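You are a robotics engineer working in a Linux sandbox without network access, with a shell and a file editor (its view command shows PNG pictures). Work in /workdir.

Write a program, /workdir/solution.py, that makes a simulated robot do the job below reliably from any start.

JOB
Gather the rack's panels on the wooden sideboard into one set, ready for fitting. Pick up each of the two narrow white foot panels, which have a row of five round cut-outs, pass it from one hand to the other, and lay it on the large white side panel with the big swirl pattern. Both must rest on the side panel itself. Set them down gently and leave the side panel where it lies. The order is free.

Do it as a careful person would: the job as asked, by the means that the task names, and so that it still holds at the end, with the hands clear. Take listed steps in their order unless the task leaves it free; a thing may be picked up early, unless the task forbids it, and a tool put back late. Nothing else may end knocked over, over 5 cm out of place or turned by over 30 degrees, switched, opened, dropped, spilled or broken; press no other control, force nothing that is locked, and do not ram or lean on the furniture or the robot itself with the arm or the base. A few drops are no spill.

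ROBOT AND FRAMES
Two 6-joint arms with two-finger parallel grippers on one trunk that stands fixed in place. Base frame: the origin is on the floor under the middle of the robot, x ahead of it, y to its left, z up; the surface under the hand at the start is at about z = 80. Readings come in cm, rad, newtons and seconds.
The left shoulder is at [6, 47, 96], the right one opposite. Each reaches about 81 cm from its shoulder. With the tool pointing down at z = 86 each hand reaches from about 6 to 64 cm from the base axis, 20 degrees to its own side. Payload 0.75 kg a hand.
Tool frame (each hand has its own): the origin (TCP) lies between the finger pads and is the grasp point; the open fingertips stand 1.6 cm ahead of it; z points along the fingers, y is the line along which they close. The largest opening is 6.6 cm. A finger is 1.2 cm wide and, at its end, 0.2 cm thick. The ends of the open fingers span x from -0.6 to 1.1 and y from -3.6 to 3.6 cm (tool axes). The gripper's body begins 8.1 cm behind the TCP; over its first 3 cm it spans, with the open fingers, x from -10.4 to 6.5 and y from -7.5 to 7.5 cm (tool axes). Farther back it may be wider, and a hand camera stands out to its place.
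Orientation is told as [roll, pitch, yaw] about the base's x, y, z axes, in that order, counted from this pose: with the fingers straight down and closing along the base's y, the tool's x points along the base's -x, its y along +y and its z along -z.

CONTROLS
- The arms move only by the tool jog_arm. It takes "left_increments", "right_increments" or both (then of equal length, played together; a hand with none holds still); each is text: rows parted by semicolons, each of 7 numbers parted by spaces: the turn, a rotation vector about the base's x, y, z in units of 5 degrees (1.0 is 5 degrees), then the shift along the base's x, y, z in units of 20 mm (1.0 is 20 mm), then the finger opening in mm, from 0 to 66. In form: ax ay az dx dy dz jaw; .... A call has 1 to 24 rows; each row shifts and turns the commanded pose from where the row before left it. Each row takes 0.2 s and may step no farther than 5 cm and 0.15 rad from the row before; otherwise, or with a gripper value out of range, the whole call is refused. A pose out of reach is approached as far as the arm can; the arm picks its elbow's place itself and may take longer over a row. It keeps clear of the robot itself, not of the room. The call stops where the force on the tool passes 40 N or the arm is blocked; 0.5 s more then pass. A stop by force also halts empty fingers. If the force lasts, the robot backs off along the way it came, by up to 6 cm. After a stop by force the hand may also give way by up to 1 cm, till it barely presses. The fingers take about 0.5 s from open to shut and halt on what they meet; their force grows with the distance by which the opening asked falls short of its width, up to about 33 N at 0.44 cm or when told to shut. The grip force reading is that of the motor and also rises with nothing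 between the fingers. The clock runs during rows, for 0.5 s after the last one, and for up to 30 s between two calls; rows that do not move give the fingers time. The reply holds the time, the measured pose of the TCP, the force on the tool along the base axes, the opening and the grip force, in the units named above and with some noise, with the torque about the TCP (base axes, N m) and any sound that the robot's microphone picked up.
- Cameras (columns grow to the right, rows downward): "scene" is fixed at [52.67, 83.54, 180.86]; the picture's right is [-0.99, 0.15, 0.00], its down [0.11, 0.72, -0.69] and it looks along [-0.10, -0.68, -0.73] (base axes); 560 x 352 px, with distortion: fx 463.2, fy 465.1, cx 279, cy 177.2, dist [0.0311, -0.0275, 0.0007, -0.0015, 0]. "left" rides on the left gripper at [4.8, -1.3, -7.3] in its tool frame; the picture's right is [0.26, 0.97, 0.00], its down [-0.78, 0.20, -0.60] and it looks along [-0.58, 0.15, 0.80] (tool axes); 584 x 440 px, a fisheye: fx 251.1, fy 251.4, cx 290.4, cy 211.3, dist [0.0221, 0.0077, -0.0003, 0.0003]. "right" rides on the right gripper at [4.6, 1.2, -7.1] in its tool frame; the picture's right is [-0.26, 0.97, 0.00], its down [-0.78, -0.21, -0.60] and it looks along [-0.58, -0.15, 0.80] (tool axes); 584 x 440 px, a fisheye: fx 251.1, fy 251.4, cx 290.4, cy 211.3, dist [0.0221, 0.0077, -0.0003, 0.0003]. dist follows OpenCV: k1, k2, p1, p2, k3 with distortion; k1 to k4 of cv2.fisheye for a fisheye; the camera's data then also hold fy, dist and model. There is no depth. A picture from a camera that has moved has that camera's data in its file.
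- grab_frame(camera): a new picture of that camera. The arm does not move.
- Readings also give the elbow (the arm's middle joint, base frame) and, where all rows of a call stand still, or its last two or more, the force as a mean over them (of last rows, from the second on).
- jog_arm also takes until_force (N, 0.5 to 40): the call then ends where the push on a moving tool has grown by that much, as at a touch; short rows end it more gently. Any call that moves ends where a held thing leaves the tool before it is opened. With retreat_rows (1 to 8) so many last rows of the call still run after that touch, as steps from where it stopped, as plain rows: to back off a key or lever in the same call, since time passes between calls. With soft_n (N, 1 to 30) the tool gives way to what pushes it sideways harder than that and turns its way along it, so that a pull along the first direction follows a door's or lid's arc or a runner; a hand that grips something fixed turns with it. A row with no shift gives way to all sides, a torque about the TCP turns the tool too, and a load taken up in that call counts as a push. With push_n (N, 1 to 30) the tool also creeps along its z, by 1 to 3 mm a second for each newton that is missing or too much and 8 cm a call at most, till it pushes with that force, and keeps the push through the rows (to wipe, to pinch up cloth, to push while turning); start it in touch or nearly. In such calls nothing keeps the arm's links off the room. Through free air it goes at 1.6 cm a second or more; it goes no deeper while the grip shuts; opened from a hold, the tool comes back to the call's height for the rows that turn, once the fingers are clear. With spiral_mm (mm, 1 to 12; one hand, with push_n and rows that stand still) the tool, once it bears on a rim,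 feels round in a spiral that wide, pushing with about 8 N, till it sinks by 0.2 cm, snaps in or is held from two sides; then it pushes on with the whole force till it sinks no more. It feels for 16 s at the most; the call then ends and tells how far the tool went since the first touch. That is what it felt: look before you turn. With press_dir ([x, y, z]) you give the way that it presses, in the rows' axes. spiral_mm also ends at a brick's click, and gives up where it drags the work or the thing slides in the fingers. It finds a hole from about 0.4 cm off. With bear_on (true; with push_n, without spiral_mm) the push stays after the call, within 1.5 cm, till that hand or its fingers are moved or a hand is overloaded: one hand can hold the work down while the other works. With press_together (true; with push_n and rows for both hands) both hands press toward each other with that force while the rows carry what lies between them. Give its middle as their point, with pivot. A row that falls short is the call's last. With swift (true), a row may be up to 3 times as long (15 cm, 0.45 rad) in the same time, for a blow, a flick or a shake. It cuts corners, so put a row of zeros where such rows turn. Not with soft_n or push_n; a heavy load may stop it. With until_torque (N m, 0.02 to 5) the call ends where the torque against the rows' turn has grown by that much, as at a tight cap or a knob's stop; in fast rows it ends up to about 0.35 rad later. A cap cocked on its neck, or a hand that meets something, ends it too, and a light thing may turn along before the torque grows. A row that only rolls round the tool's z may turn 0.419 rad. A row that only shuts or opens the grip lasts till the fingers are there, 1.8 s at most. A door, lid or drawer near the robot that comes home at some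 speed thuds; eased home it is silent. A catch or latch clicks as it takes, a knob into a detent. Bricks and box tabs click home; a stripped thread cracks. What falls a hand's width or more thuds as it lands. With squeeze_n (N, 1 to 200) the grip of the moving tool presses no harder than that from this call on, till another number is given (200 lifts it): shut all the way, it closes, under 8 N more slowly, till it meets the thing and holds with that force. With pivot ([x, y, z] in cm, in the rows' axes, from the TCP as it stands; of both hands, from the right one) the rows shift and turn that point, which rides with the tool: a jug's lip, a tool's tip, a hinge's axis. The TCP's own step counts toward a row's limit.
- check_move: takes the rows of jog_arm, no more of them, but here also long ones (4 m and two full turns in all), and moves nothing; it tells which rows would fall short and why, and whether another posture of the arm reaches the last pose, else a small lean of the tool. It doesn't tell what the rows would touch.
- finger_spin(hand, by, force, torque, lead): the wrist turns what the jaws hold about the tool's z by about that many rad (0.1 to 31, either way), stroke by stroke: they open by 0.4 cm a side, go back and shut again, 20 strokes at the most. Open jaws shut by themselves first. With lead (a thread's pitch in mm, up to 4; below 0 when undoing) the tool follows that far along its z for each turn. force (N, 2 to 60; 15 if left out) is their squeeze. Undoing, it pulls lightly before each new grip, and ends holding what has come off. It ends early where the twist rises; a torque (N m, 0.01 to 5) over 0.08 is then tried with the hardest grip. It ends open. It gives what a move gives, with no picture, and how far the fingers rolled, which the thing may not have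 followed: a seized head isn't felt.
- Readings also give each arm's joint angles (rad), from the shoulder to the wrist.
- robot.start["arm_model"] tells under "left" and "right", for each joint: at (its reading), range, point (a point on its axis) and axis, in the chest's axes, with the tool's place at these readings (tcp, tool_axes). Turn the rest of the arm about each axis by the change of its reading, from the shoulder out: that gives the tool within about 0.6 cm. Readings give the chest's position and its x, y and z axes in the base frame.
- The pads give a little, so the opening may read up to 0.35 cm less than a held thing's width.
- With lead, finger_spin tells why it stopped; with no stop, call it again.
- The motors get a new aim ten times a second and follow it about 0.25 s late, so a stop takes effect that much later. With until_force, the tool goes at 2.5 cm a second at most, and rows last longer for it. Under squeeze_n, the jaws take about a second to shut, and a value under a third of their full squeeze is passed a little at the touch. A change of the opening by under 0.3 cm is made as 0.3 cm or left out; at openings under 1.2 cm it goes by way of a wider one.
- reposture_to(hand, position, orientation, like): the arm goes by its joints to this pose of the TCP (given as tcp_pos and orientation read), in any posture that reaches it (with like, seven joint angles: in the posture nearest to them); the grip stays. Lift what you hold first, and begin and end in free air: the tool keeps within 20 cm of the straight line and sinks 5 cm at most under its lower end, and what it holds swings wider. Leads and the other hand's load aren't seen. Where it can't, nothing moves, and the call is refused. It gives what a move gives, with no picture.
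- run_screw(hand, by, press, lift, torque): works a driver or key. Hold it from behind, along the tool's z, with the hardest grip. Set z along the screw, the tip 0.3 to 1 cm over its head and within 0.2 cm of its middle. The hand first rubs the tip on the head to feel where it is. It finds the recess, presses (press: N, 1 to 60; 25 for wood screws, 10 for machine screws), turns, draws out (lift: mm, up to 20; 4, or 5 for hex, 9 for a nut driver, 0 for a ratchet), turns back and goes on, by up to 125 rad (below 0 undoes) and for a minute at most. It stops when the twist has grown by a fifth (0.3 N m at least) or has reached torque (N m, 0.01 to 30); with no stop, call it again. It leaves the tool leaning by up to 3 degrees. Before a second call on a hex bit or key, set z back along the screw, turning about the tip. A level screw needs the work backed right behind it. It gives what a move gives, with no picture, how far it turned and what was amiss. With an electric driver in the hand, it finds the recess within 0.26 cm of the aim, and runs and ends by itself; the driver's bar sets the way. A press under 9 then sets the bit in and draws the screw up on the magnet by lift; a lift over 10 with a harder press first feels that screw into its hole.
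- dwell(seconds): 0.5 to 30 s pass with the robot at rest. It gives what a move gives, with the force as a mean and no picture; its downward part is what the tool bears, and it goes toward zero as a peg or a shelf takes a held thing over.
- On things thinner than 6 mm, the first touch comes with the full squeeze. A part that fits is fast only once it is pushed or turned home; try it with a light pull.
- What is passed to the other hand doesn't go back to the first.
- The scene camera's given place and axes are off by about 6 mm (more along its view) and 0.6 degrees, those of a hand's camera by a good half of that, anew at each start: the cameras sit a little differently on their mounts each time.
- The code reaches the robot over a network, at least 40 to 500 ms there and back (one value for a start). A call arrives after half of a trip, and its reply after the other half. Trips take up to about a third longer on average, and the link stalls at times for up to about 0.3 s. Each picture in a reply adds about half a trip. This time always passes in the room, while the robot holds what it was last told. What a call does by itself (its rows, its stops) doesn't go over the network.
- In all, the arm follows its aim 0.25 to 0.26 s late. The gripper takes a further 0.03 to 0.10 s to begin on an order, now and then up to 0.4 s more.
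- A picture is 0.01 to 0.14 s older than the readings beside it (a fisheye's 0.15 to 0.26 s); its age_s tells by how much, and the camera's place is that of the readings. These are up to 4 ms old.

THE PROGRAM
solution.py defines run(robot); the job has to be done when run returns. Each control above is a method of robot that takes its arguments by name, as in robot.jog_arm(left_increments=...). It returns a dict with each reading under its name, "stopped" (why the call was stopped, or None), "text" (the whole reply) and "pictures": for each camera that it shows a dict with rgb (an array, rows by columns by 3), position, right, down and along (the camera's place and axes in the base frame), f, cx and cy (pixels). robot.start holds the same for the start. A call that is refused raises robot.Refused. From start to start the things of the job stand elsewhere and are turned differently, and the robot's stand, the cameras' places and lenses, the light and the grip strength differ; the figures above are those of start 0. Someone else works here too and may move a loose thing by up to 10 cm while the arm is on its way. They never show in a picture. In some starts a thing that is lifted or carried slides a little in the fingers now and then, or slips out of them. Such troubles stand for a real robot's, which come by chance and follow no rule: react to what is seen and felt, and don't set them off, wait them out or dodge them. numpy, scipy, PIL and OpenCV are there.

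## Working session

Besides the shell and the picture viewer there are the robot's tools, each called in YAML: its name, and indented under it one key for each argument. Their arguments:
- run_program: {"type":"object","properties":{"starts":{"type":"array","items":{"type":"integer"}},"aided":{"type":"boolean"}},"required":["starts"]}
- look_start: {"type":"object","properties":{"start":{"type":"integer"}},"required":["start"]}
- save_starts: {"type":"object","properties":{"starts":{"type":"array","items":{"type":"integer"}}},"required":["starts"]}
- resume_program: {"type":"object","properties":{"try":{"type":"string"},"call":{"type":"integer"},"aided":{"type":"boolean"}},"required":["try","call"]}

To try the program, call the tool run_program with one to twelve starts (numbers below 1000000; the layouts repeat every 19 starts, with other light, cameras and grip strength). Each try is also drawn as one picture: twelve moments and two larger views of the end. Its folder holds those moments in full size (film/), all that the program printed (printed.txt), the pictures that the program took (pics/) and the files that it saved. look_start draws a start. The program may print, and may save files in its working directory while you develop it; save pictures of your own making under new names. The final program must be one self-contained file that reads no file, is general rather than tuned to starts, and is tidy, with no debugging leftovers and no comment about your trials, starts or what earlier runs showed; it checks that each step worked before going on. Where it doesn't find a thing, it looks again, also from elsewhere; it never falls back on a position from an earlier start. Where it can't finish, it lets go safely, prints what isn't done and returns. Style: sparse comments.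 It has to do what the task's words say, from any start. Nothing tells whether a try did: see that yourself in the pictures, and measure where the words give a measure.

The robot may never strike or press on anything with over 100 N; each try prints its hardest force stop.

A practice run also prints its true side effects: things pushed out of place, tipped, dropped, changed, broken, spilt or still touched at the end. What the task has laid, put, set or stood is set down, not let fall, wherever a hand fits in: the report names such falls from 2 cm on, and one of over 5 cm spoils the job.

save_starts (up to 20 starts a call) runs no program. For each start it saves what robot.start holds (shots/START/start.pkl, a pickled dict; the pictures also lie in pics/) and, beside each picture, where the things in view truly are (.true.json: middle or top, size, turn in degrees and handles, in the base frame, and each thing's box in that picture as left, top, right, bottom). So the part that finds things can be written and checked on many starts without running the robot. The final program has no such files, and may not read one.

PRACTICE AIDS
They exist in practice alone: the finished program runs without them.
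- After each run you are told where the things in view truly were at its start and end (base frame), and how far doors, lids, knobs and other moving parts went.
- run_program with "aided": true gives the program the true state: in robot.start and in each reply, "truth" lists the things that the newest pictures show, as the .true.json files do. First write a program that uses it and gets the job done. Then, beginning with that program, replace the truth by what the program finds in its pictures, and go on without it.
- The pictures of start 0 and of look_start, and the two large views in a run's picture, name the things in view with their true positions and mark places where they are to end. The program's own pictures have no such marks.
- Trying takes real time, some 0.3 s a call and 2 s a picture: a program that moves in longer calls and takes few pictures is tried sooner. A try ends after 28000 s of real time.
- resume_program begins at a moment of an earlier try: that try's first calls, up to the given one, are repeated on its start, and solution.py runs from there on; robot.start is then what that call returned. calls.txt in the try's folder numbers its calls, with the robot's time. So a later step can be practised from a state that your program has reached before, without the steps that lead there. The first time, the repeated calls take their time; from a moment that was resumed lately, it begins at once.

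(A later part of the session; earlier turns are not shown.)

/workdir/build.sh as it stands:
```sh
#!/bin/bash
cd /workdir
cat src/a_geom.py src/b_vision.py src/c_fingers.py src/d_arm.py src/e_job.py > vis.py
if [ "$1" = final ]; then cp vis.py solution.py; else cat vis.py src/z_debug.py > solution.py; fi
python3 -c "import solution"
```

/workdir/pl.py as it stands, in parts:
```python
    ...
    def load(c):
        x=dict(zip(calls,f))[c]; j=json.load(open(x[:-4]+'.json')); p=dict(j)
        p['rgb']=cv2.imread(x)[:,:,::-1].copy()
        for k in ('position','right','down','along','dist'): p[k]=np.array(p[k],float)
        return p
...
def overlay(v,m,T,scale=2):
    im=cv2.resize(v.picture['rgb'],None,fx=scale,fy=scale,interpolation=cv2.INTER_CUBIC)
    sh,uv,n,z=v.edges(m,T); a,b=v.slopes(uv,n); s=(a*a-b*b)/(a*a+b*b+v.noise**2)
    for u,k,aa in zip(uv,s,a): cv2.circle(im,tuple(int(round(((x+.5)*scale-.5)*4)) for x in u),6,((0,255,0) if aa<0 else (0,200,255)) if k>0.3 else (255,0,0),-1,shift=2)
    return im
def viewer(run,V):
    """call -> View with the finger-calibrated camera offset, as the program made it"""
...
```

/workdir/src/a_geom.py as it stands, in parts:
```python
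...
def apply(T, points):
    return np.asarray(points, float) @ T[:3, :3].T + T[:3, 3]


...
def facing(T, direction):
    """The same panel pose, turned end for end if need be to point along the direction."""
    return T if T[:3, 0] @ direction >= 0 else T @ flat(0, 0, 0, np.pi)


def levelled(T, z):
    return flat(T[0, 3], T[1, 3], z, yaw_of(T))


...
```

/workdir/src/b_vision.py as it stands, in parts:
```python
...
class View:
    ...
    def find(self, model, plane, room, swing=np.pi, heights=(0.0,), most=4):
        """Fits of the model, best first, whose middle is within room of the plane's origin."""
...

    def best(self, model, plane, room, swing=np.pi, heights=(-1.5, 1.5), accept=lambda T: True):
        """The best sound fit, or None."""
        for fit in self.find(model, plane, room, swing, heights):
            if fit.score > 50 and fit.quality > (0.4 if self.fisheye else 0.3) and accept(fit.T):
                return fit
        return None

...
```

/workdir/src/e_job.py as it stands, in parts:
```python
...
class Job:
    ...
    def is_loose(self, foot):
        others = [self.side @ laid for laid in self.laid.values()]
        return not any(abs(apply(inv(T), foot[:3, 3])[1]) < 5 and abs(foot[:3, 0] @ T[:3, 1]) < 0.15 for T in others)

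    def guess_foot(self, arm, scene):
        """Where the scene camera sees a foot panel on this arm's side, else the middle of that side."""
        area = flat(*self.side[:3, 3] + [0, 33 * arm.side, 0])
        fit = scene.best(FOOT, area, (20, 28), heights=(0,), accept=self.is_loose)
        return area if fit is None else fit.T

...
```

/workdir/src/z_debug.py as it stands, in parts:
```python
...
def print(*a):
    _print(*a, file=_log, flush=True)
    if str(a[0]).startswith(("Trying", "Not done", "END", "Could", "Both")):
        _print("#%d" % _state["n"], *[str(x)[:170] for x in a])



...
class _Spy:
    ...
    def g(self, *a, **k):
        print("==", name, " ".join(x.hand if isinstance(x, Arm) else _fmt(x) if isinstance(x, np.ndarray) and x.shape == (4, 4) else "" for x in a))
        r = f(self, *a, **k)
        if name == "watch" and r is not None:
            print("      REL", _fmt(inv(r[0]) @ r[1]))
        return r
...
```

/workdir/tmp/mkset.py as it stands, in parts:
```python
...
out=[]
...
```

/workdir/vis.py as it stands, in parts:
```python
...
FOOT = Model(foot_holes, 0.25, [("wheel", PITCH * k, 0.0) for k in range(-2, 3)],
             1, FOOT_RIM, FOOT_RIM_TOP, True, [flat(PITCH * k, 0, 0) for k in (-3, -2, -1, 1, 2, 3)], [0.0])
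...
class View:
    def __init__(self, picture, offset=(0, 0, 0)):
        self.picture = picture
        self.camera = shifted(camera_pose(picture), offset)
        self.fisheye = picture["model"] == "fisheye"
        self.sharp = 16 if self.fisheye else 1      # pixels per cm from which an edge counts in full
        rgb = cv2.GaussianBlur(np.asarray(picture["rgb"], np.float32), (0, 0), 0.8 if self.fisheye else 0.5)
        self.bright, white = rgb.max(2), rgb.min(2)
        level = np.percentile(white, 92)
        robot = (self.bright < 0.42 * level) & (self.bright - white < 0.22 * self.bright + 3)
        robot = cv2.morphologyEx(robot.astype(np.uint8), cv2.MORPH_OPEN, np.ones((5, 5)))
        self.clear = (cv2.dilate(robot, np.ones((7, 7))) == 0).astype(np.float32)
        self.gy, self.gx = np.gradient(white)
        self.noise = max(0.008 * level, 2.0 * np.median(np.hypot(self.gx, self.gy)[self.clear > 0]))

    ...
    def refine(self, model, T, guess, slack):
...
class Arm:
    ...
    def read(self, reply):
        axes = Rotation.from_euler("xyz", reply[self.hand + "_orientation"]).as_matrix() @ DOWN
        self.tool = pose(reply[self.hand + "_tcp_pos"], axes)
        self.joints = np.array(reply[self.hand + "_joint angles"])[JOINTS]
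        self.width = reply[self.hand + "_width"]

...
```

View /workdir/tmp/a.png

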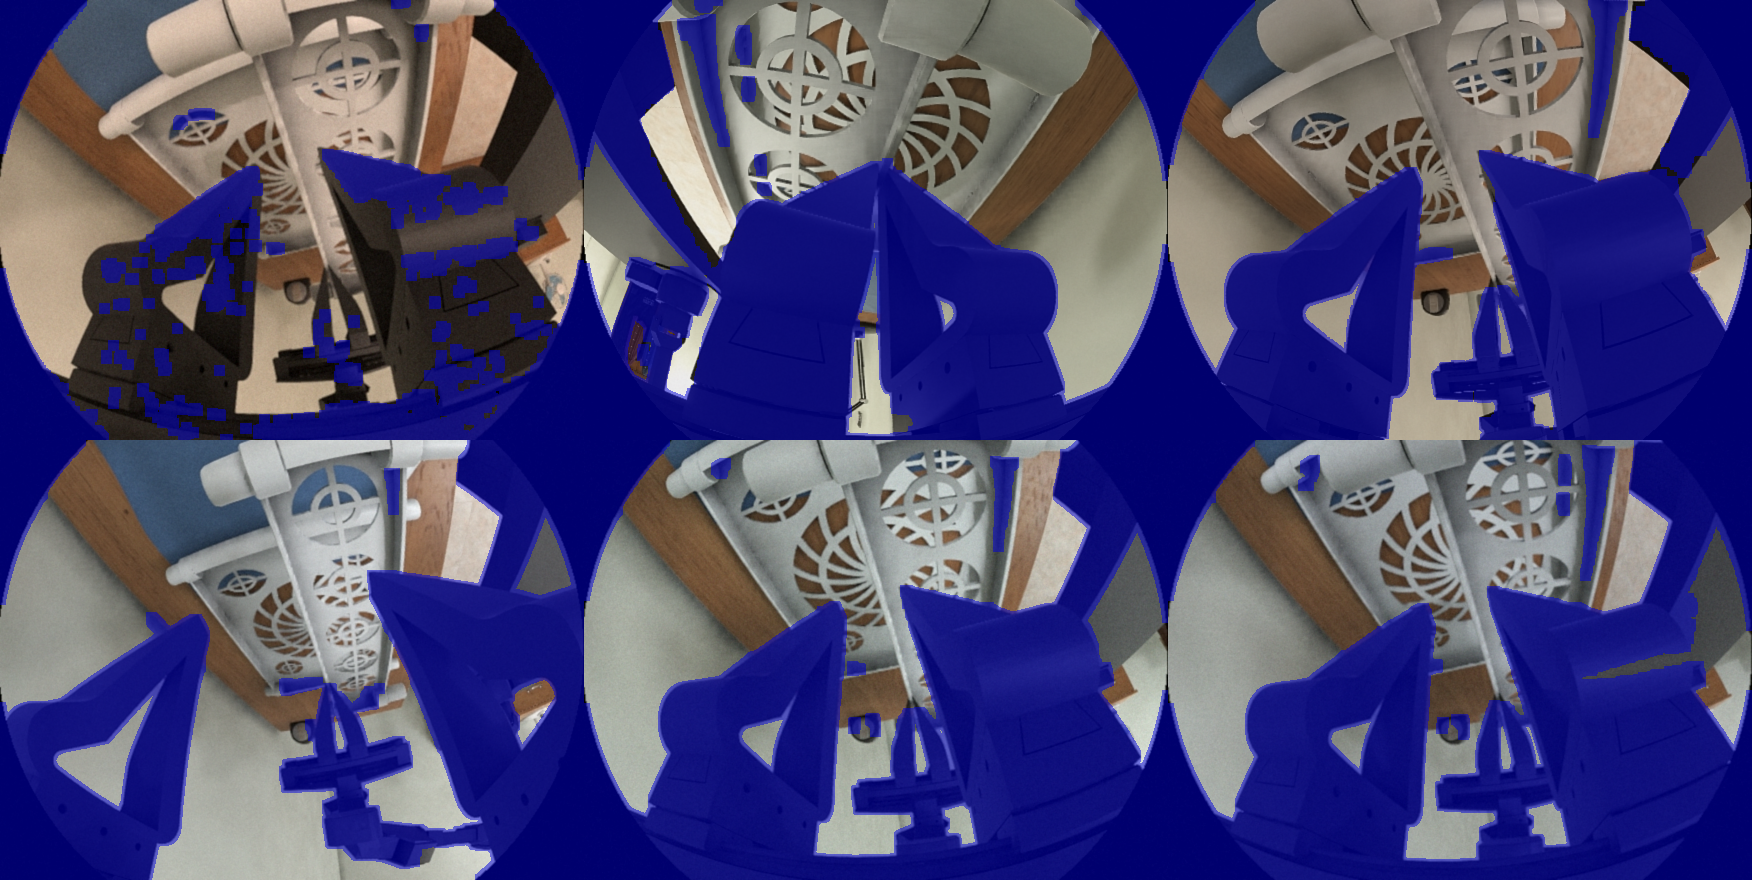

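```bash
cd /workdir && python3 - <<'E'
s=open('src/b_vision.py').read()
s=s.replace("""        self.bright, white = rgb.max(2), rgb.min(2)
        level = np.percentile(white, 92)
""","""        cast = rgb[rgb.min(2) >= np.percentile(rgb.min(2), 92)].mean(0)
        rgb *= cast.mean() / cast
        self.bright, white = rgb.max(2), rgb.min(2)
        level = np.percentile(white, 92)
""").replace("0.22 * self.bright + 3","0.25 * self.bright + 3")
open('src/b_vision.py','w').write(s)
E
./build.sh; rm -f log.txt
python3 tmp/mkset.py $(cd runs; ls -d 009* 010* 011*) | head -1
cat > tmp/t8.py <<'E'
import sys,pickle,time; sys.path.insert(0,'/workdir')
import vis; from vis import *
from pl import viewer
from multiprocessing import Pool
S=pickle.load(open('tmp/set.pkl','rb'))
def f(run):
    V=viewer(run,vis); out=[]
    for o in S:
        if o['run']==run and o['phase'] in('take','check_grip'):
            v=V(o['call'],o['cam']); g=v.refine(FOOT,o['T'],o['T'],(1.5,.07))
            out.append((g.quality,g.score,o['q'],o['score'],run,o['call'],o['cam'],o['phase'],norm(g.T[:3,3]-o['T'][:3,3])))
    return out
with Pool(8) as p: R=sum(p.map(f,sorted({o['run'] for o in S})),[])
R.sort()
for r in R[:25]: print('%.2f %d  was %.2f %d %s %d %s %s %.2f'%r)
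print(len(R),np.mean([r[0] for r in R]),np.mean([r[2] for r in R]))
E
nproc; python3 tmp/t8.py
```

```text
948
2
0.28 86  was 0.28 86 011_start32 87 right take 0.04
0.28 87  was 0.28 85 011_start32 36 right take 0.07
0.28 87  was 0.27 79 011_start32 52 right take 0.03
0.29 90  was 0.28 84 011_start32 71 right take 0.07
0.29 91  was 0.30 103 011_start32 220 right take 0.05
0.29 96  was 0.29 100 011_start32 103 right take 0.03
0.29 95  was 0.28 90 011_start32 44 right take 0.05
0.29 98  was 0.29 100 011_start32 95 right take 0.04
0.30 98  was 0.29 97 011_start32 204 right take 0.15
0.30 101  was 0.29 97 011_start32 212 right take 0.05
0.30 100  was 0.28 88 011_start32 186 right take 0.02
0.30 106  was 0.29 98 011_start32 154 right take 0.03
0.30 106  was 0.29 94 011_start32 228 right take 0.04
0.30 107  was 0.29 92 011_start32 79 right take 0.03
0.30 107  was 0.29 96 011_start32 170 right take 0.04
0.31 110  was 0.30 105 011_start32 162 right take 0.01
0.31 112  was 0.30 105 011_start32 178 right take 0.06
0.31 114  was 0.30 107 011_start32 236 right take 0.01
0.41 56  was 0.42 59 011_start36 38 right check_grip 0.05
0.41 61  was 0.41 60 010_start5 35 right check_grip 0.01
0.43 62  was 0.42 60 009_start2 35 right check_grip 0.01
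0.44 74  was 0.44 76 010_start3 39 right check_grip 0.01
0.44 76  was 0.44 75 010_start3 37 right check_grip 0.02
0.46 86  was 0.45 85 010_start6 37 right check_grip 0.04
0.46 76  was 0.46 75 009_start13 35 right check_grip 0.01
653 0.7156918928419205 0.703093415007657Traceback (most recent call last):
  File "/workdir/tmp/mkset.py", line 23, in <module>
    if o['q']<0.62: print(o['run'],o['call'],o['cam'],o['phase'],o['score'],o['q'],o['T'][:3,3],[t[1] for t in o['truth'] if t[0]=='foot'])
                    ~~~~~^^^^^^^^^^^^^^^^^^^^^^^^^^^^^^^^^^^^^^^^^^^^^^^^^^^^^^^^^^^^^^^^^^^^^^^^^^^^^^^^^^^^^^^^^^^^^^^^^^^^^^^^^^^^^^^^^^
BrokenPipeError: [Errno 32] Broken pipe
```

```bash
cd /workdir && cat > tmp/o3.py <<'E'
import sys,pickle; sys.path.insert(0,'/workdir')
import vis; from vis import *
from pl import *
S={(o['run'],o['call']):o for o in pickle.load(open('tmp/set.pkl','rb'))}
ims=[]
for a in sys.argv[1:]:
    run,c=a.split(':'); o=S[run,int(c)]
    v=viewer(run,vis)(o['call'],o['cam']); g=v.refine(FOOT,o['T'],o['T'],(1.5,.07)); print(a,g.score,g.quality)
    ims.append(overlay(v,FOOT,g.T,2)[:600,250:950])
while len(ims)%3: ims.append(ims[0]*0)
cv2.imwrite('tmp/a.png',np.vstack([np.hstack(ims[i:i+3]) for i in range(0,len(ims),3)])[:,:,::-1])
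E
python3 tmp/o3.py 011_start32:21 011_start32:40 011_start36:38 010_start5:35 009_start2:35 010_start3:39
```

```text
011_start32:21 161.92702915745974 0.5543261031891898
011_start32:40 186.33980197215078 0.5939530697085641
011_start36:38 56.88897217493111 0.4099224065495613
010_start5:35 61.8341740540229 0.41176087004802364
009_start2:35 62.801675264863235 0.4267208493316362
010_start3:39 74.63318817887198 0.43618097524959487
```

View /workdir/tmp/a.png

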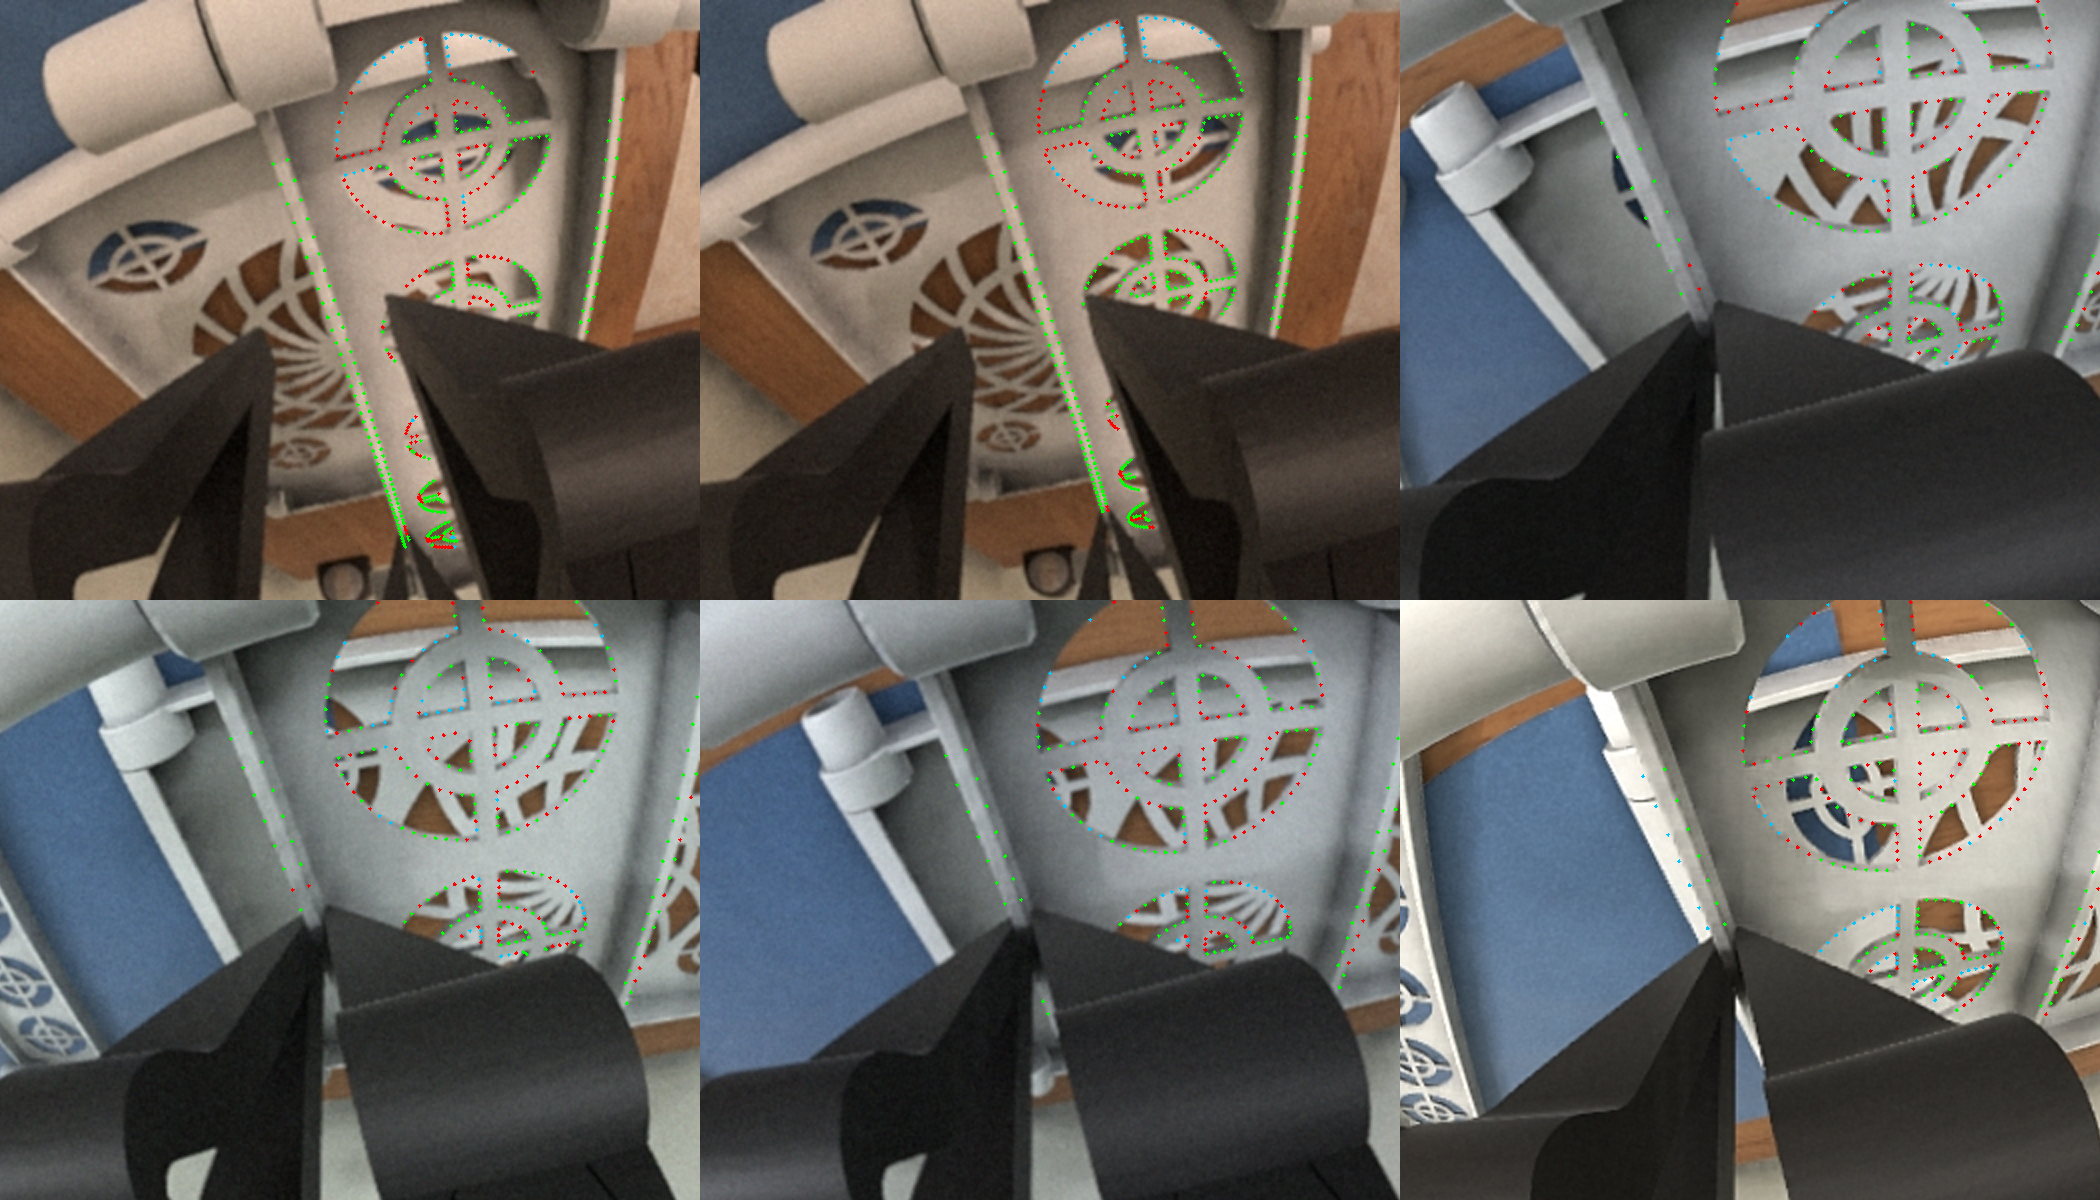

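```bash
cd /workdir && python3 - <<'E'
s=open('src/b_vision.py').read()
old=s[s.index("    def best(self, model, plane"):]
new='''    def best(self, model, plane, room, swing=np.pi, heights=(-1.5, 1.5), accept=lambda T: True, faint=False):
        """The best sound fit, or None."""
        score, quality = (20, 0.27) if faint else (50, 0.4 if self.fisheye else 0.3)
        for fit in self.find(model, plane, room, swing, heights):
            if fit.score > score and fit.quality > quality and accept(fit.T):
                return fit
        return None

    def track(self, model, expected, close=False, accept=lambda T: True):
        """The pose of a panel that should be as expected but may have been moved, or None.

        From close by one cut-out looks like the next, so there the nearest fit stands against those in line with it.
        """
        swing, heights = (0.02, (-1.4, -0.7, 0, 0.7, 1.4)) if close else (0.15, (-2, 0, 2))
        fit = self.best(model, expected, (2.9, 2.9), swing, heights, accept, faint=close)
        if fit is None or not close or fit.quality < 0.5:
            other = self.best(model, expected, (14, 14), np.pi, (-1.5, 0, 1.5), accept)
            if fit is None:
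                fit = other
            elif other is not None and other.score > 1.1 * fit.score and not (close and in_line(fit.T, other.T, 1)):
                fit = other
        return None if fit is None else facing(fit.T, expected[:3, 0])
'''
s=s.replace(old,new)
open('src/b_vision.py','w').write(s)
s=open('src/a_geom.py').read()
s=s.replace('''def levelled(T, z):''','''def in_line(A, B, within):
    return abs(apply(inv(A), B[:3, 3])[1]) < within and abs(B[:3, 0] @ A[:3, 1]) < 0.15


def levelled(T, z):''')
open('src/a_geom.py','w').write(s)
s=open('src/e_job.py').read()
old=s[s.index("        others = [self.side @ laid"):s.index("    def guess_foot")]
s=s.replace(old,'''        return not any(in_line(self.side @ laid, foot, 5) for laid in self.laid.values())

''')
open('src/e_job.py','w').write(s)
E
./build.sh; rm -f log.txt; python3 tmp/t1.py 2>&1 | tail -5
```

```text
1099 1303
```

run_program:
  starts: [32,101,102,103,104,105,106,107]

```text
start 32: the program ran to its end; ended at 202 s after 106 calls; force stops 0; side effects: none; picture: runs/012_start32/film.png
truly, at the start (base frame, cm): white foot panel middle [45.2, 33.7, 81.4], turned 82.0 degrees; white side panel middle [48.0, 5.0, 81.5], turned -180.0 degrees; white foot panel middle [37.9, -34.9, 81.5], turned 24.0 degrees; blue liner cloth middle [48.0, -28.8, 80.1], its own corners [[61.2, -53.7, 80.1], [60.8, -5.6, 80.1], [35.1, -4.7, 80.1], [35.5, -52.6, 80.1]], 100% lying open; top sideboard drawer middle [42.4, -15.0, 63.1], slid to 0.0 (shut 0.0, open 28.8)
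truly, at the end (base frame, cm): white foot panel middle [48.3, -2.6, 83.7], turned -89.0 degrees; white side panel middle [48.1, 5.2, 81.5], turned 180.0 degrees; white foot panel middle [48.5, 12.3, 83.6], turned -91.0 degrees; blue liner cloth middle [48.0, -28.8, 80.1], its own corners [[61.2, -53.7, 80.1], [60.8, -5.6, 80.1], [35.1, -4.6, 80.1], [35.5, -52.6, 80.1]], 100% lying open; tape measure middle [60.0, 48.1, 83.3], turned -180.0 degrees; desk lamp plug middle [68.8, -54.0, 93.0], turned -90.0 degrees; desk lamp cord middle [66.0, -63.6, 81.7]; desk lamp middle [49.0, -71.0, 102.8], turned -120.0 degrees
truly, parts that move: top sideboard drawer slides from 0 (shut) to 288 (open) mm: 0 at the start, 0 to 0 on the way, 0 at the end; left sideboard door turns from 0 (shut) to 108 (open) degrees: 0 at the start, 0 to 0 on the way, 0 at the end
#106 Both foot panels lie on the side panel.
#106 END t 202.4 calls 106

start 101: the program ran to its end; ended at 182 s after 105 calls; force stops 0; side effects: none; picture: runs/012_start101/film.png
truly, at the start (base frame, cm): white foot panel middle [44.6, 30.2, 81.4], turned 88.0 degrees; white side panel middle [48.0, 5.0, 81.5], turned -180.0 degrees; white foot panel middle [41.5, -25.5, 81.5], turned 78.0 degrees; blue liner cloth middle [48.0, -28.9, 80.1], its own corners [[61.2, -53.7, 80.1], [60.8, -5.7, 80.1], [35.1, -4.7, 80.1], [35.4, -52.6, 80.1]], 100% lying open; tape measure middle [60.0, 48.0, 83.3], turned 180.0 degrees
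truly, at the end (base frame, cm): white foot panel middle [48.2, -2.6, 83.6], turned -91.0 degrees; white side panel middle [48.0, 4.9, 81.5], turned -180.0 degrees; white foot panel middle [48.5, 12.0, 83.6], turned -91.0 degrees; blue liner cloth middle [48.0, -28.8, 80.1], its own corners [[61.2, -53.7, 80.1], [60.9, -5.7, 80.1], [35.1, -4.6, 80.1], [35.4, -52.6, 80.1]], 100% lying open; tape measure middle [60.0, 48.0, 83.3], turned 180.0 degrees; desk lamp plug middle [68.8, -54.0, 93.0], turned -90.0 degrees; top sideboard drawer middle [42.4, -15.0, 63.1], slid to 0.0 (shut 0.0, open 28.8); desk lamp cord middle [66.0, -63.7, 81.7]; desk lamp middle [49.0, -71.0, 102.8], turned -120.0 degrees
truly, parts that move: top sideboard drawer slides from 0 (shut) to 288 (open) mm: 0 at the start, 0 to 0 on the way, 0 at the end; left sideboard door turns from 0 (shut) to 108 (open) degrees: 0 at the start, 0 to 0 on the way, 0 at the end
#105 Both foot panels lie on the side panel.
#105 END t 181.9 calls 105

start 102: the program ran to its end; ended at 184 s after 106 calls; force stops 0; side effects: none; picture: runs/012_start102/film.png
truly, at the start (base frame, cm): white foot panel middle [49.5, 30.8, 81.4], turned -87.0 degrees; white side panel middle [48.0, 5.0, 81.5], turned 180.0 degrees; white foot panel middle [43.3, -30.5, 81.5], turned 80.0 degrees; blue liner cloth middle [48.0, -28.9, 80.1], its own corners [[61.2, -53.7, 80.1], [60.9, -5.7, 80.1], [35.1, -4.6, 80.1], [35.4, -52.6, 80.1]], 100% lying open; top sideboard drawer middle [42.4, -15.0, 63.1], slid to 0.0 (shut 0.0, open 28.8)
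truly, at the end (base frame, cm): white foot panel middle [48.3, -2.3, 83.7], turned 91.0 degrees; white side panel middle [48.0, 5.0, 81.5], turned -180.0 degrees; white foot panel middle [48.4, 12.2, 83.6], turned -91.0 degrees; blue liner cloth middle [48.0, -28.8, 80.1], its own corners [[61.2, -53.7, 80.1], [60.9, -5.7, 80.1], [35.1, -4.6, 80.1], [35.4, -52.5, 80.1]], 100% lying open; tape measure middle [60.0, 48.0, 83.3], turned 180.0 degrees; desk lamp plug middle [68.8, -54.0, 93.0], turned -90.0 degrees; desk lamp cord middle [66.0, -63.7, 81.7]; desk lamp middle [49.0, -71.0, 102.8], turned -120.0 degrees
truly, parts that move: top sideboard drawer slides from 0 (shut) to 288 (open) mm: 0 at the start, 0 to 0 on the way, 0 at the end; left sideboard door turns from 0 (shut) to 108 (open) degrees: 0 at the start, 0 to 0 on the way, 0 at the end
#106 Both foot panels lie on the side panel.
#106 END t 183.9 calls 106

start 103: the program ran to its end; ended at 222 s after 106 calls; force stops 0; side effects: none; picture: runs/012_start103/film.png
truly, at the start (base frame, cm): white foot panel middle [52.1, 30.5, 81.4], turned 90.0 degrees; white side panel middle [48.0, 0.0, 81.5], turned -180.0 degrees; white foot panel middle [49.4, -29.7, 81.6], turned 89.0 degrees; blue liner cloth middle [48.0, -33.8, 80.1], its own corners [[61.2, -58.7, 80.1], [60.9, -10.6, 80.1], [35.1, -9.6, 80.1], [35.5, -57.6, 80.1]], 100% lying open; top sideboard drawer middle [42.4, -20.0, 63.1], slid to 0.0 (shut 0.0, open 28.8); tape measure middle [60.0, 43.1, 83.3], turned -180.0 degrees
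truly, at the end (base frame, cm): white foot panel middle [48.0, -7.8, 83.7], turned -91.0 degrees; white side panel middle [48.0, 0.0, 81.5], turned -180.0 degrees; white foot panel middle [48.4, 7.3, 83.6], turned -90.0 degrees; blue liner cloth middle [48.0, -33.8, 80.1], its own corners [[61.2, -58.6, 80.1], [60.9, -10.6, 80.1], [35.1, -9.6, 80.1], [35.4, -57.5, 80.1]], 100% lying open; tape measure middle [60.0, 43.1, 83.3], turned -180.0 degrees; desk lamp plug middle [68.8, -59.0, 93.0], turned -90.0 degrees; top sideboard drawer middle [42.4, -20.0, 63.1], slid to 0.0 (shut 0.0, open 28.8); desk lamp cord middle [66.0, -68.6, 81.7]; desk lamp middle [49.0, -76.0, 102.8], turned -120.0 degrees
truly, parts that move: top sideboard drawer slides from 0 (shut) to 288 (open) mm: 0 at the start, 0 to 0 on the way, 0 at the end; left sideboard door turns from 0 (shut) to 108 (open) degrees: 0 at the start, 0 to 0 on the way, 0 at the end
#106 Both foot panels lie on the side panel.
#106 END t 222.3 calls 106

start 104: the program ran to its end; ended at 209 s after 105 calls; force stops 0; side effects: none; picture: runs/012_start104/film.png
truly, at the start (base frame, cm): white foot panel middle [49.1, 29.7, 81.4], turned -91.0 degrees; white side panel middle [53.0, 0.0, 81.5], turned -180.0 degrees; white foot panel middle [46.4, -39.5, 81.5], turned -51.0 degrees; blue liner cloth middle [53.0, -33.9, 80.1], its own corners [[66.2, -58.7, 80.1], [65.9, -10.7, 80.1], [40.2, -9.6, 80.1], [40.4, -57.6, 80.1]], 100% lying open
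truly, at the end (base frame, cm): white foot panel middle [52.7, -6.9, 83.7], turned 88.0 degrees; white side panel middle [53.0, 0.0, 81.5], turned -180.0 degrees; white foot panel middle [53.1, 7.9, 83.6], turned 89.0 degrees; blue liner cloth middle [53.0, -33.8, 80.1], its own corners [[66.2, -58.7, 80.1], [65.9, -10.7, 80.1], [40.2, -9.6, 80.1], [40.4, -57.6, 80.1]], 100% lying open; tape measure middle [65.0, 43.0, 83.3], turned 180.0 degrees; desk lamp plug middle [73.8, -59.0, 93.0], turned -90.0 degrees; top sideboard drawer middle [47.4, -20.0, 63.1], slid to 0.0 (shut 0.0, open 28.8); desk lamp cord middle [71.0, -68.7, 81.7]
truly, parts that move: top sideboard drawer slides from 0 (shut) to 288 (open) mm: 0 at the start, 0 to 0 on the way, 0 at the end; left sideboard door turns from 0 (shut) to 108 (open) degrees: 0 at the start, 0 to 0 on the way, 0 at the end; desk lamp switch slides from 0 (shut) to 2 (open) mm: -0 at the start, -0 to -0 on the way, -0 at the end; right sideboard door turns from 0 (shut) to 108 (open) degrees: 0 at the start, 0 to 0 on the way, 0 at the end
#105 Both foot panels lie on the side panel.
#105 END t 208.7 calls 105

start 105: the program ran to its end; ended at 184 s after 106 calls; force stops 0; side effects: none; picture: runs/012_start105/film.png
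truly, at the start (base frame, cm): white foot panel middle [51.7, 35.5, 81.4], turned 88.0 degrees; white side panel middle [48.0, 5.0, 81.5], turned -180.0 degrees; white foot panel middle [45.8, -36.2, 81.6], turned 80.0 degrees; blue liner cloth middle [48.0, -28.8, 80.1], its own corners [[61.2, -53.6, 80.1], [60.8, -5.6, 80.1], [35.1, -4.6, 80.1], [35.5, -52.6, 80.1]], 100% lying open; top sideboard drawer middle [42.4, -15.0, 63.1], slid to 0.0 (shut 0.0, open 28.8); tape measure middle [60.0, 48.1, 83.3], turned -180.0 degrees
truly, at the end (base frame, cm): white foot panel middle [48.4, -2.7, 83.7], turned -91.0 degrees; white side panel middle [48.0, 5.0, 81.5], turned -180.0 degrees; white foot panel middle [48.4, 12.0, 83.6], turned -91.0 degrees; blue liner cloth middle [48.0, -28.8, 80.1], its own corners [[61.2, -53.6, 80.1], [60.8, -5.6, 80.1], [35.1, -4.6, 80.1], [35.5, -52.5, 80.1]], 100% lying open; tape measure middle [60.0, 48.1, 83.3], turned -180.0 degrees; desk lamp plug middle [68.8, -54.0, 93.0], turned -90.0 degrees; desk lamp cord middle [66.0, -63.6, 81.7]; desk lamp middle [49.0, -71.0, 102.8], turned -120.0 degrees
truly, parts that move: top sideboard drawer slides from 0 (shut) to 288 (open) mm: 0 at the start, 0 to 0 on the way, 0 at the end; left sideboard door turns from 0 (shut) to 108 (open) degrees: 0 at the start, 0 to 0 on the way, 0 at the end; desk lamp switch slides from 0 (shut) to 2 (open) mm: -0 at the start, -0 to -0 on the way, -0 at the end
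#106 Both foot panels lie on the side panel.
#106 END t 183.8 calls 106

start 106: the program ran to its end; ended at 214 s after 107 calls; force stops 0; side effects: none; picture: runs/012_start106/film.png
truly, at the start (base frame, cm): white foot panel middle [48.0, 35.5, 81.4], turned 90.0 degrees; white side panel middle [48.0, 10.0, 81.5], turned -180.0 degrees; white foot panel middle [50.3, -28.8, 81.5], turned 125.0 degrees; blue liner cloth middle [48.0, -23.8, 80.1], its own corners [[61.2, -48.7, 80.1], [60.9, -0.7, 80.1], [35.2, 0.4, 80.1], [35.5, -47.6, 80.1]], 100% lying open; top sideboard drawer middle [42.4, -10.0, 63.1], slid to 0.0 (shut 0.0, open 28.8)
truly, at the end (base frame, cm): white foot panel middle [48.2, 2.3, 83.7], turned -90.0 degrees; white side panel middle [48.0, 10.0, 81.5], turned -180.0 degrees; white foot panel middle [48.5, 16.9, 83.6], turned -90.0 degrees; blue liner cloth middle [48.0, -23.8, 80.1], its own corners [[61.2, -48.7, 80.1], [60.9, -0.7, 80.1], [35.2, 0.4, 80.1], [35.4, -47.5, 80.1]], 100% lying open; tape measure middle [60.0, 53.1, 83.3], turned -180.0 degrees; desk lamp plug middle [68.8, -49.0, 93.0], turned -90.0 degrees; desk lamp cord middle [66.0, -58.6, 81.7]; desk lamp middle [49.0, -66.0, 102.8], turned -120.0 degrees
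truly, parts that move: top sideboard drawer slides from 0 (shut) to 288 (open) mm: 0 at the start, 0 to 0 on the way, 0 at the end; left sideboard door turns from 0 (shut) to 108 (open) degrees: 0 at the start, 0 to 0 on the way, 0 at the end
#107 Both foot panels lie on the side panel.
#107 END t 213.3 calls 107

start 107: the program ran to its end; ended at 209 s after 105 calls; force stops 0; side effects: none; picture: runs/012_start107/film.png
truly, at the start (base frame, cm): white foot panel middle [53.0, 25.5, 81.4], turned 90.0 degrees; white side panel middle [53.0, 0.0, 81.5], turned -180.0 degrees; white foot panel middle [58.2, -36.9, 81.5], turned 146.0 degrees; blue liner cloth middle [53.0, -33.8, 80.1], its own corners [[66.2, -58.7, 80.1], [65.8, -10.6, 80.1], [40.1, -9.6, 80.1], [40.5, -57.6, 80.1]], 100% lying open
truly, at the end (base frame, cm): white foot panel middle [53.3, -7.3, 83.7], turned -91.0 degrees; white side panel middle [53.0, 0.0, 81.5], turned -180.0 degrees; white foot panel middle [53.1, 7.5, 83.6], turned -91.0 degrees; blue liner cloth middle [53.0, -33.8, 80.1], its own corners [[66.2, -58.6, 80.1], [65.8, -10.6, 80.1], [40.1, -9.6, 80.1], [40.4, -57.5, 80.1]], 100% lying open; tape measure middle [65.0, 43.1, 83.3], turned -180.0 degrees; desk lamp plug middle [73.8, -59.0, 93.0], turned -90.0 degrees; top sideboard drawer middle [47.4, -20.0, 63.1], slid to 0.0 (shut 0.0, open 28.8); desk lamp cord middle [71.0, -68.6, 81.7]
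truly, parts that move: top sideboard drawer slides from 0 (shut) to 288 (open) mm: 0 at the start, 0 to 0 on the way, 0 at the end; left sideboard door turns from 0 (shut) to 108 (open) degrees: 0 at the start, 0 to 0 on the way, 0 at the end; desk lamp switch slides from 0 (shut) to 2 (open) mm: -0 at the start, -0 to -0 on the way, -0 at the end
#105 Both foot panels lie on the side panel.
#105 END t 208.8 calls 105
```

View /workdir/runs/012_start107/film.png

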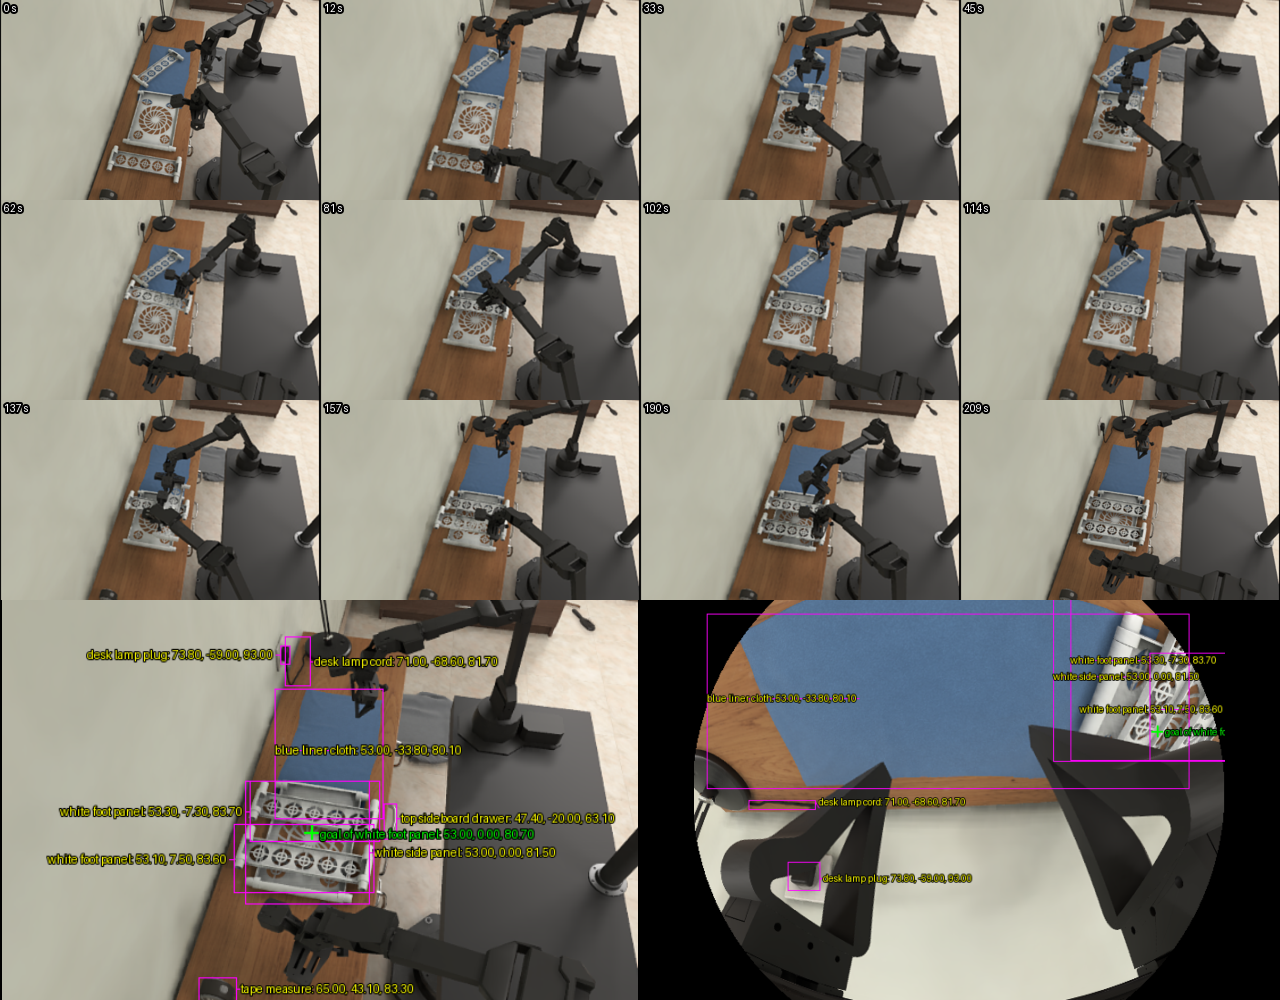

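```bash
cd /workdir && python3 summ.py 012; cat > moved.py <<'E'
import sys,re,glob,numpy as np
for d in sorted(glob.glob('/workdir/runs/%s*'%sys.argv[1]),key=lambda x:int(x.split('start')[1])):
    L=open(d+'/log.txt').read().splitlines(); out=[]; seq=[]; on=False
    for l in L:
        if l.startswith('=='):
            p=l.split()[1]
            if p=='find_foot': on=True; seq=[last]
            elif p=='check_grip' and on:
                on=False; s=np.array(seq); out.append('scene>%.1f later>%.1f'%(np.linalg.norm(s[1,:2]-s[0,:2]),np.linalg.norm(s[1:,:2]-s[1,:2],axis=1).max()))
        if ' pic ' in l: first=True
        m=re.search(r'find FOOT \S+ (-?\d+)/(\S+)/(\d+) \[(\S+) (\S+) (\S+) ',l)
        if m:
            last=[float(x) for x in m.groups()[3:]]
            if on and float(m[2])>.5: seq.append(last)
    print(d.split('/')[-1],out)
E
python3 moved.py 01
```

```text
012_start32 grip min [-0.1 -0.   0.2] max [0.1 0.  0.4] w 0.18 0.22 F-5 (-0.1 -7.7 z2.9 y0)>(0.1 -7.6 z2.3 y1) F-6 (0.1 7.4 z2.3 y-0)>(0.2 7.7 z1.7 y0) 
012_start101 grip min [-0.  -0.1  0.2] max [0.4 0.1 0.4] w 0.21 0.21 F-6 (0.1 -7.4 z2.3 y0)>(-0.0 -7.4 z2.4 y-1) F-8 (0.3 7.4 z2.5 y-0)>(0.2 7.7 z2.4 y0) 
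012_start102 grip min [-0.  -0.   0.2] max [0.3 0.  0.3] w 0.21 0.21 F-5 (0.2 -7.7 z2.5 y1)>(0.1 -8.0 z2.5 y1) F-6 (0.2 7.2 z2.4 y0)>(0.2 7.9 z2.0 y-1) 
012_start103 grip min [-0.1 -0.   0.2] max [0.5 0.  0.7] w 0.22 0.22 F-6 (0.0 -7.5 z2.2 y0)>(-0.1 -7.5 z2.4 y-1) F-7 (0.1 7.5 z2.5 y-0)>(0.2 8.0 z2.8 y0) 
012_start104 grip min [-0.2  0.   0.1] max [0.2 0.  0.3] w 0.2 0.2 F-7 (0.1 -7.5 z2.2 y0)>(-0.4 -7.4 z2.4 y-2) F-5 (0.1 7.5 z2.3 y-0)>(-0.1 7.8 z2.8 y0) 
012_start105 grip min [-0.2 -0.   0.1] max [0.1 0.  0.3] w 0.2 0.23 F-6 (0.3 -7.5 z2.3 y-0)>(0.2 -7.5 z2.5 y-1) F-6 (0.3 7.3 z2.4 y-0)>(0.2 7.8 z2.1 y-0) 
012_start106 grip min [-0.5 -0.   0.2] max [0.1 0.  0.3] w 0.21 0.23 F-7 (0.1 -7.4 z2.5 y0)>(0.2 -7.7 z2.4 y0) F-6 (0.4 7.5 z2.3 y-0)>(0.2 7.6 z2.6 y1) 
012_start107 grip min [-0.  -0.   0.2] max [0.5 0.  0.4] w 0.23 0.23 F-6 (0.2 -7.2 z2.4 y0)>(0.2 -7.0 z2.4 y-1) F-7 (-0.1 7.9 z2.4 y-0)>(-0.1 8.2 z2.2 y0) 
010_start3 ['scene>1.0 later>1.4', 'scene>2.1 later>3.0']
010_start5 ['scene>3.0 later>0.4', 'scene>1.4 later>1.0']
010_start6 ['scene>1.9 later>0.6', 'scene>1.1 later>0.8']
010_start7 ['scene>2.3 later>1.1', 'scene>2.9 later>0.9']
010_start8 ['scene>1.5 later>0.9', 'scene>1.5 later>0.3']
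010_start9 ['scene>0.8 later>0.7', 'scene>1.6 later>0.8']
010_start12 ['scene>2.2 later>0.5', 'scene>2.9 later>0.4']
010_start18 ['scene>3.2 later>0.4', 'scene>3.1 later>2.4']
011_start21 ['scene>0.8 later>2.2', 'scene>0.6 later>0.5']
011_start23 ['scene>1.9 later>0.6', 'scene>1.0 later>0.8']
011_start29 ['scene>1.1 later>1.1', 'scene>1.2 later>0.4']
011_start30 ['scene>2.2 later>0.4', 'scene>1.2 later>0.4']
011_start32 ['scene>0.5 later>2.2']
012_start32 ['scene>0.5 later>2.2', 'scene>0.8 later>0.2']
011_start33 ['scene>0.7 later>2.2', 'scene>3.2 later>0.7']
011_start34 ['scene>1.0 later>0.6', 'scene>8.8 later>0.5']
011_start35 ['scene>0.9 later>0.9', 'scene>0.5 later>1.4']
011_start36 ['scene>16.1 later>0.5', 'scene>0.7 later>0.8']
011_start38 ['scene>0.9 later>0.4', 'scene>2.1 later>1.1']
012_start101 ['scene>1.3 later>0.6', 'scene>1.5 later>0.8']
012_start102 ['scene>0.7 later>1.2', 'scene>0.8 later>0.7']
012_start103 ['scene>1.1 later>1.0', 'scene>2.1 later>0.3']
012_start104 ['scene>1.0 later>1.2', 'scene>1.7 later>0.7']
012_start105 ['scene>0.6 later>1.1', 'scene>3.7 later>0.5']
012_start106 ['scene>1.7 later>0.6', 'scene>2.8 later>0.5']
012_start107 ['scene>1.9 later>0.7', 'scene>1.6 later>0.4']
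```

```bash
cd /workdir && head -22 runs/011_start36/log.txt | cut -c1-200; echo; grep -n -B3 -A8 "find_foot right" runs/011_start34/log.txt | cut -c1-200; grep TRUTH runs/011_start34/log.txt | sed -n '1p;2p' 
```

```text
      find SIDE 0.5s 428/0.53/0 [48.01 11.50 80.19 | r-0.0 p-0.0 y-0.9] [425, 424, 423, -193]
== park right
  #1 t2.9 r rows7 -> [42.73, -26.01, 97.09] F[13.2, 9.2, 0.3] w6.59 g0 
      find FOOT 0.3s -26/-0.04/0 [30.09 43.47 80.25 | r0.0 p-0.0 y2.3] [-33, -169, -176, -189]
== find_foot left
  #2 t5.6 l rows7 -> [41.09, 46.16, 97.36] F[15.7, -1.0, 3.6] w6.59 g0 
      TRUTH [('foot', [45.7, 39.4, 81.4], -91.0, 0), ('side', [48.0, 10.0, 81.5], -180.0, 0), ('foot', [45.3, -23.9, 81.5], 51.0, 0)]
  #3 pic left
      find FOOT 0.8s 590/0.89/0 [45.76 39.91 79.80 | r-0.4 p1.6 y-0.0] [589, -79, -85, -136, -139, -172, -185]
== take left [45.76 39.91 79.80 | r-0.4 p1.6 y-0.0]
  #4 t8.9 l rows5 -> [34.63, 43.58, 90.04] F[14.4, -1.6, -0.6] w6.59 g0 
  #5 pic left
      find FOOT 0.4s 688/0.84/0 [46.01 39.98 79.78 | r-0.2 p1.3 y-0.2] [688, 688, 688, -176, -198, -224, -225]
      find FOOT 0.9s 688/0.84/0 [46.01 39.98 79.78 | r-0.2 p1.3 y-0.2] [688, 688, 688, 29, -47, -47, -84]
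      off_grip [ 0.48 -0.16  8.35] [ 0.   -1.49  0.19]
  #6 t12.5 l rows4 -> [35.51, 43.76, 85.17] F[-0.7, -0.8, 7.0] w2.59 g0 
      nudge [ 1.11  0.14 -4.57] err [-0.19  0.07 -0.32] [ 0.1  0.3 -0. ] dq [ -19  165   31   -2 -172   -9] got [ -18  180   26   -9 -180   -3] way [ 1. -1.  1. -1. -1.  1.] sag [ 0.25 -0.05 -0.11]
  #7 pic left
      find FOOT 0.3s 336/0.91/0 [46.08 39.86 79.84 | r-0.1 p1.4 y-0.4] [335, 335, 335, 335, 15, -74, -76]
      off_grip [-0.46  0.15  3.4 ] [-0.01  0.28  0.11]
  #8 t15.4 l rows5 -> [36.48, 43.68, 83.31] F[-11.8, 1.4, 4.0] w2.59 g0 
      nudge [ 1.1  -0.17 -1.93] err [-0.08  0.1   0.07] [0.3 0.3 0. ] dq [  1  93 -11 -19 -86  20] got [  0  90 -17 -24 -72  23] way [-1.   1.   0.5 -1.  -1.   1. ] sag [ 0.35 -0.12 -0.15]

153-== park right
154-  #51 t87.0 r rows8 -> [47.03, -31.39, 98.41] F[15.8, 6.5, 0.0] w6.59 g0 
155-      find FOOT 0.3s -141/0.07/0 [53.02 -27.86 80.25 | r-0.0 p0.0 y1.9] [-188, -222, -235, -289]
156:== find_foot right
157-  #52 t88.3 r rows2 -> [46.92, -31.58, 98.15] F[9.0, 1.8, 4.7] w6.59 g0 
158-  #53 pic right
159-      find FOOT 1.1s 721/0.92/0 [54.41 -36.56 80.41 | r-0.3 p-0.3 y14.1] [721, 719, 346, 194, -53, -100, -130]
160-== take right [54.41 -36.56 80.41 | r-0.3 p-0.3 y14.1]
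161-  #54 t91.3 r rows6 -> [43.86, -42.75, 89.27] F[14.7, 2.2, -2.4] w6.59 g0 
162-  #55 pic right
163-      find FOOT 0.3s 699/0.87/0 [54.08 -36.76 80.54 | r-0.5 p-0.6 y13.8] [698, 698, 698, -150, -166]
164-      find FOOT 0.9s 699/0.87/0 [54.09 -36.76 80.54 | r-0.5 p-0.6 y13.8] [698, 698, 698, 6, -48, -55, -140]
      TRUTH [('foot', [51.8, 33.7, 81.4], 76.0, 0), ('side', [53.0, 5.0, 81.5], -180.0, 0), ('foot', [53.5, -36.5, 81.6], 102.0, 0)]
      TRUTH [('foot', [52.0, 33.6, 81.4], 76.0, 0), ('side', [53.0, 5.0, 81.5], -180.0, 0), ('foot', [53.5, -36.5, 81.6], 102.0, 0)]
```

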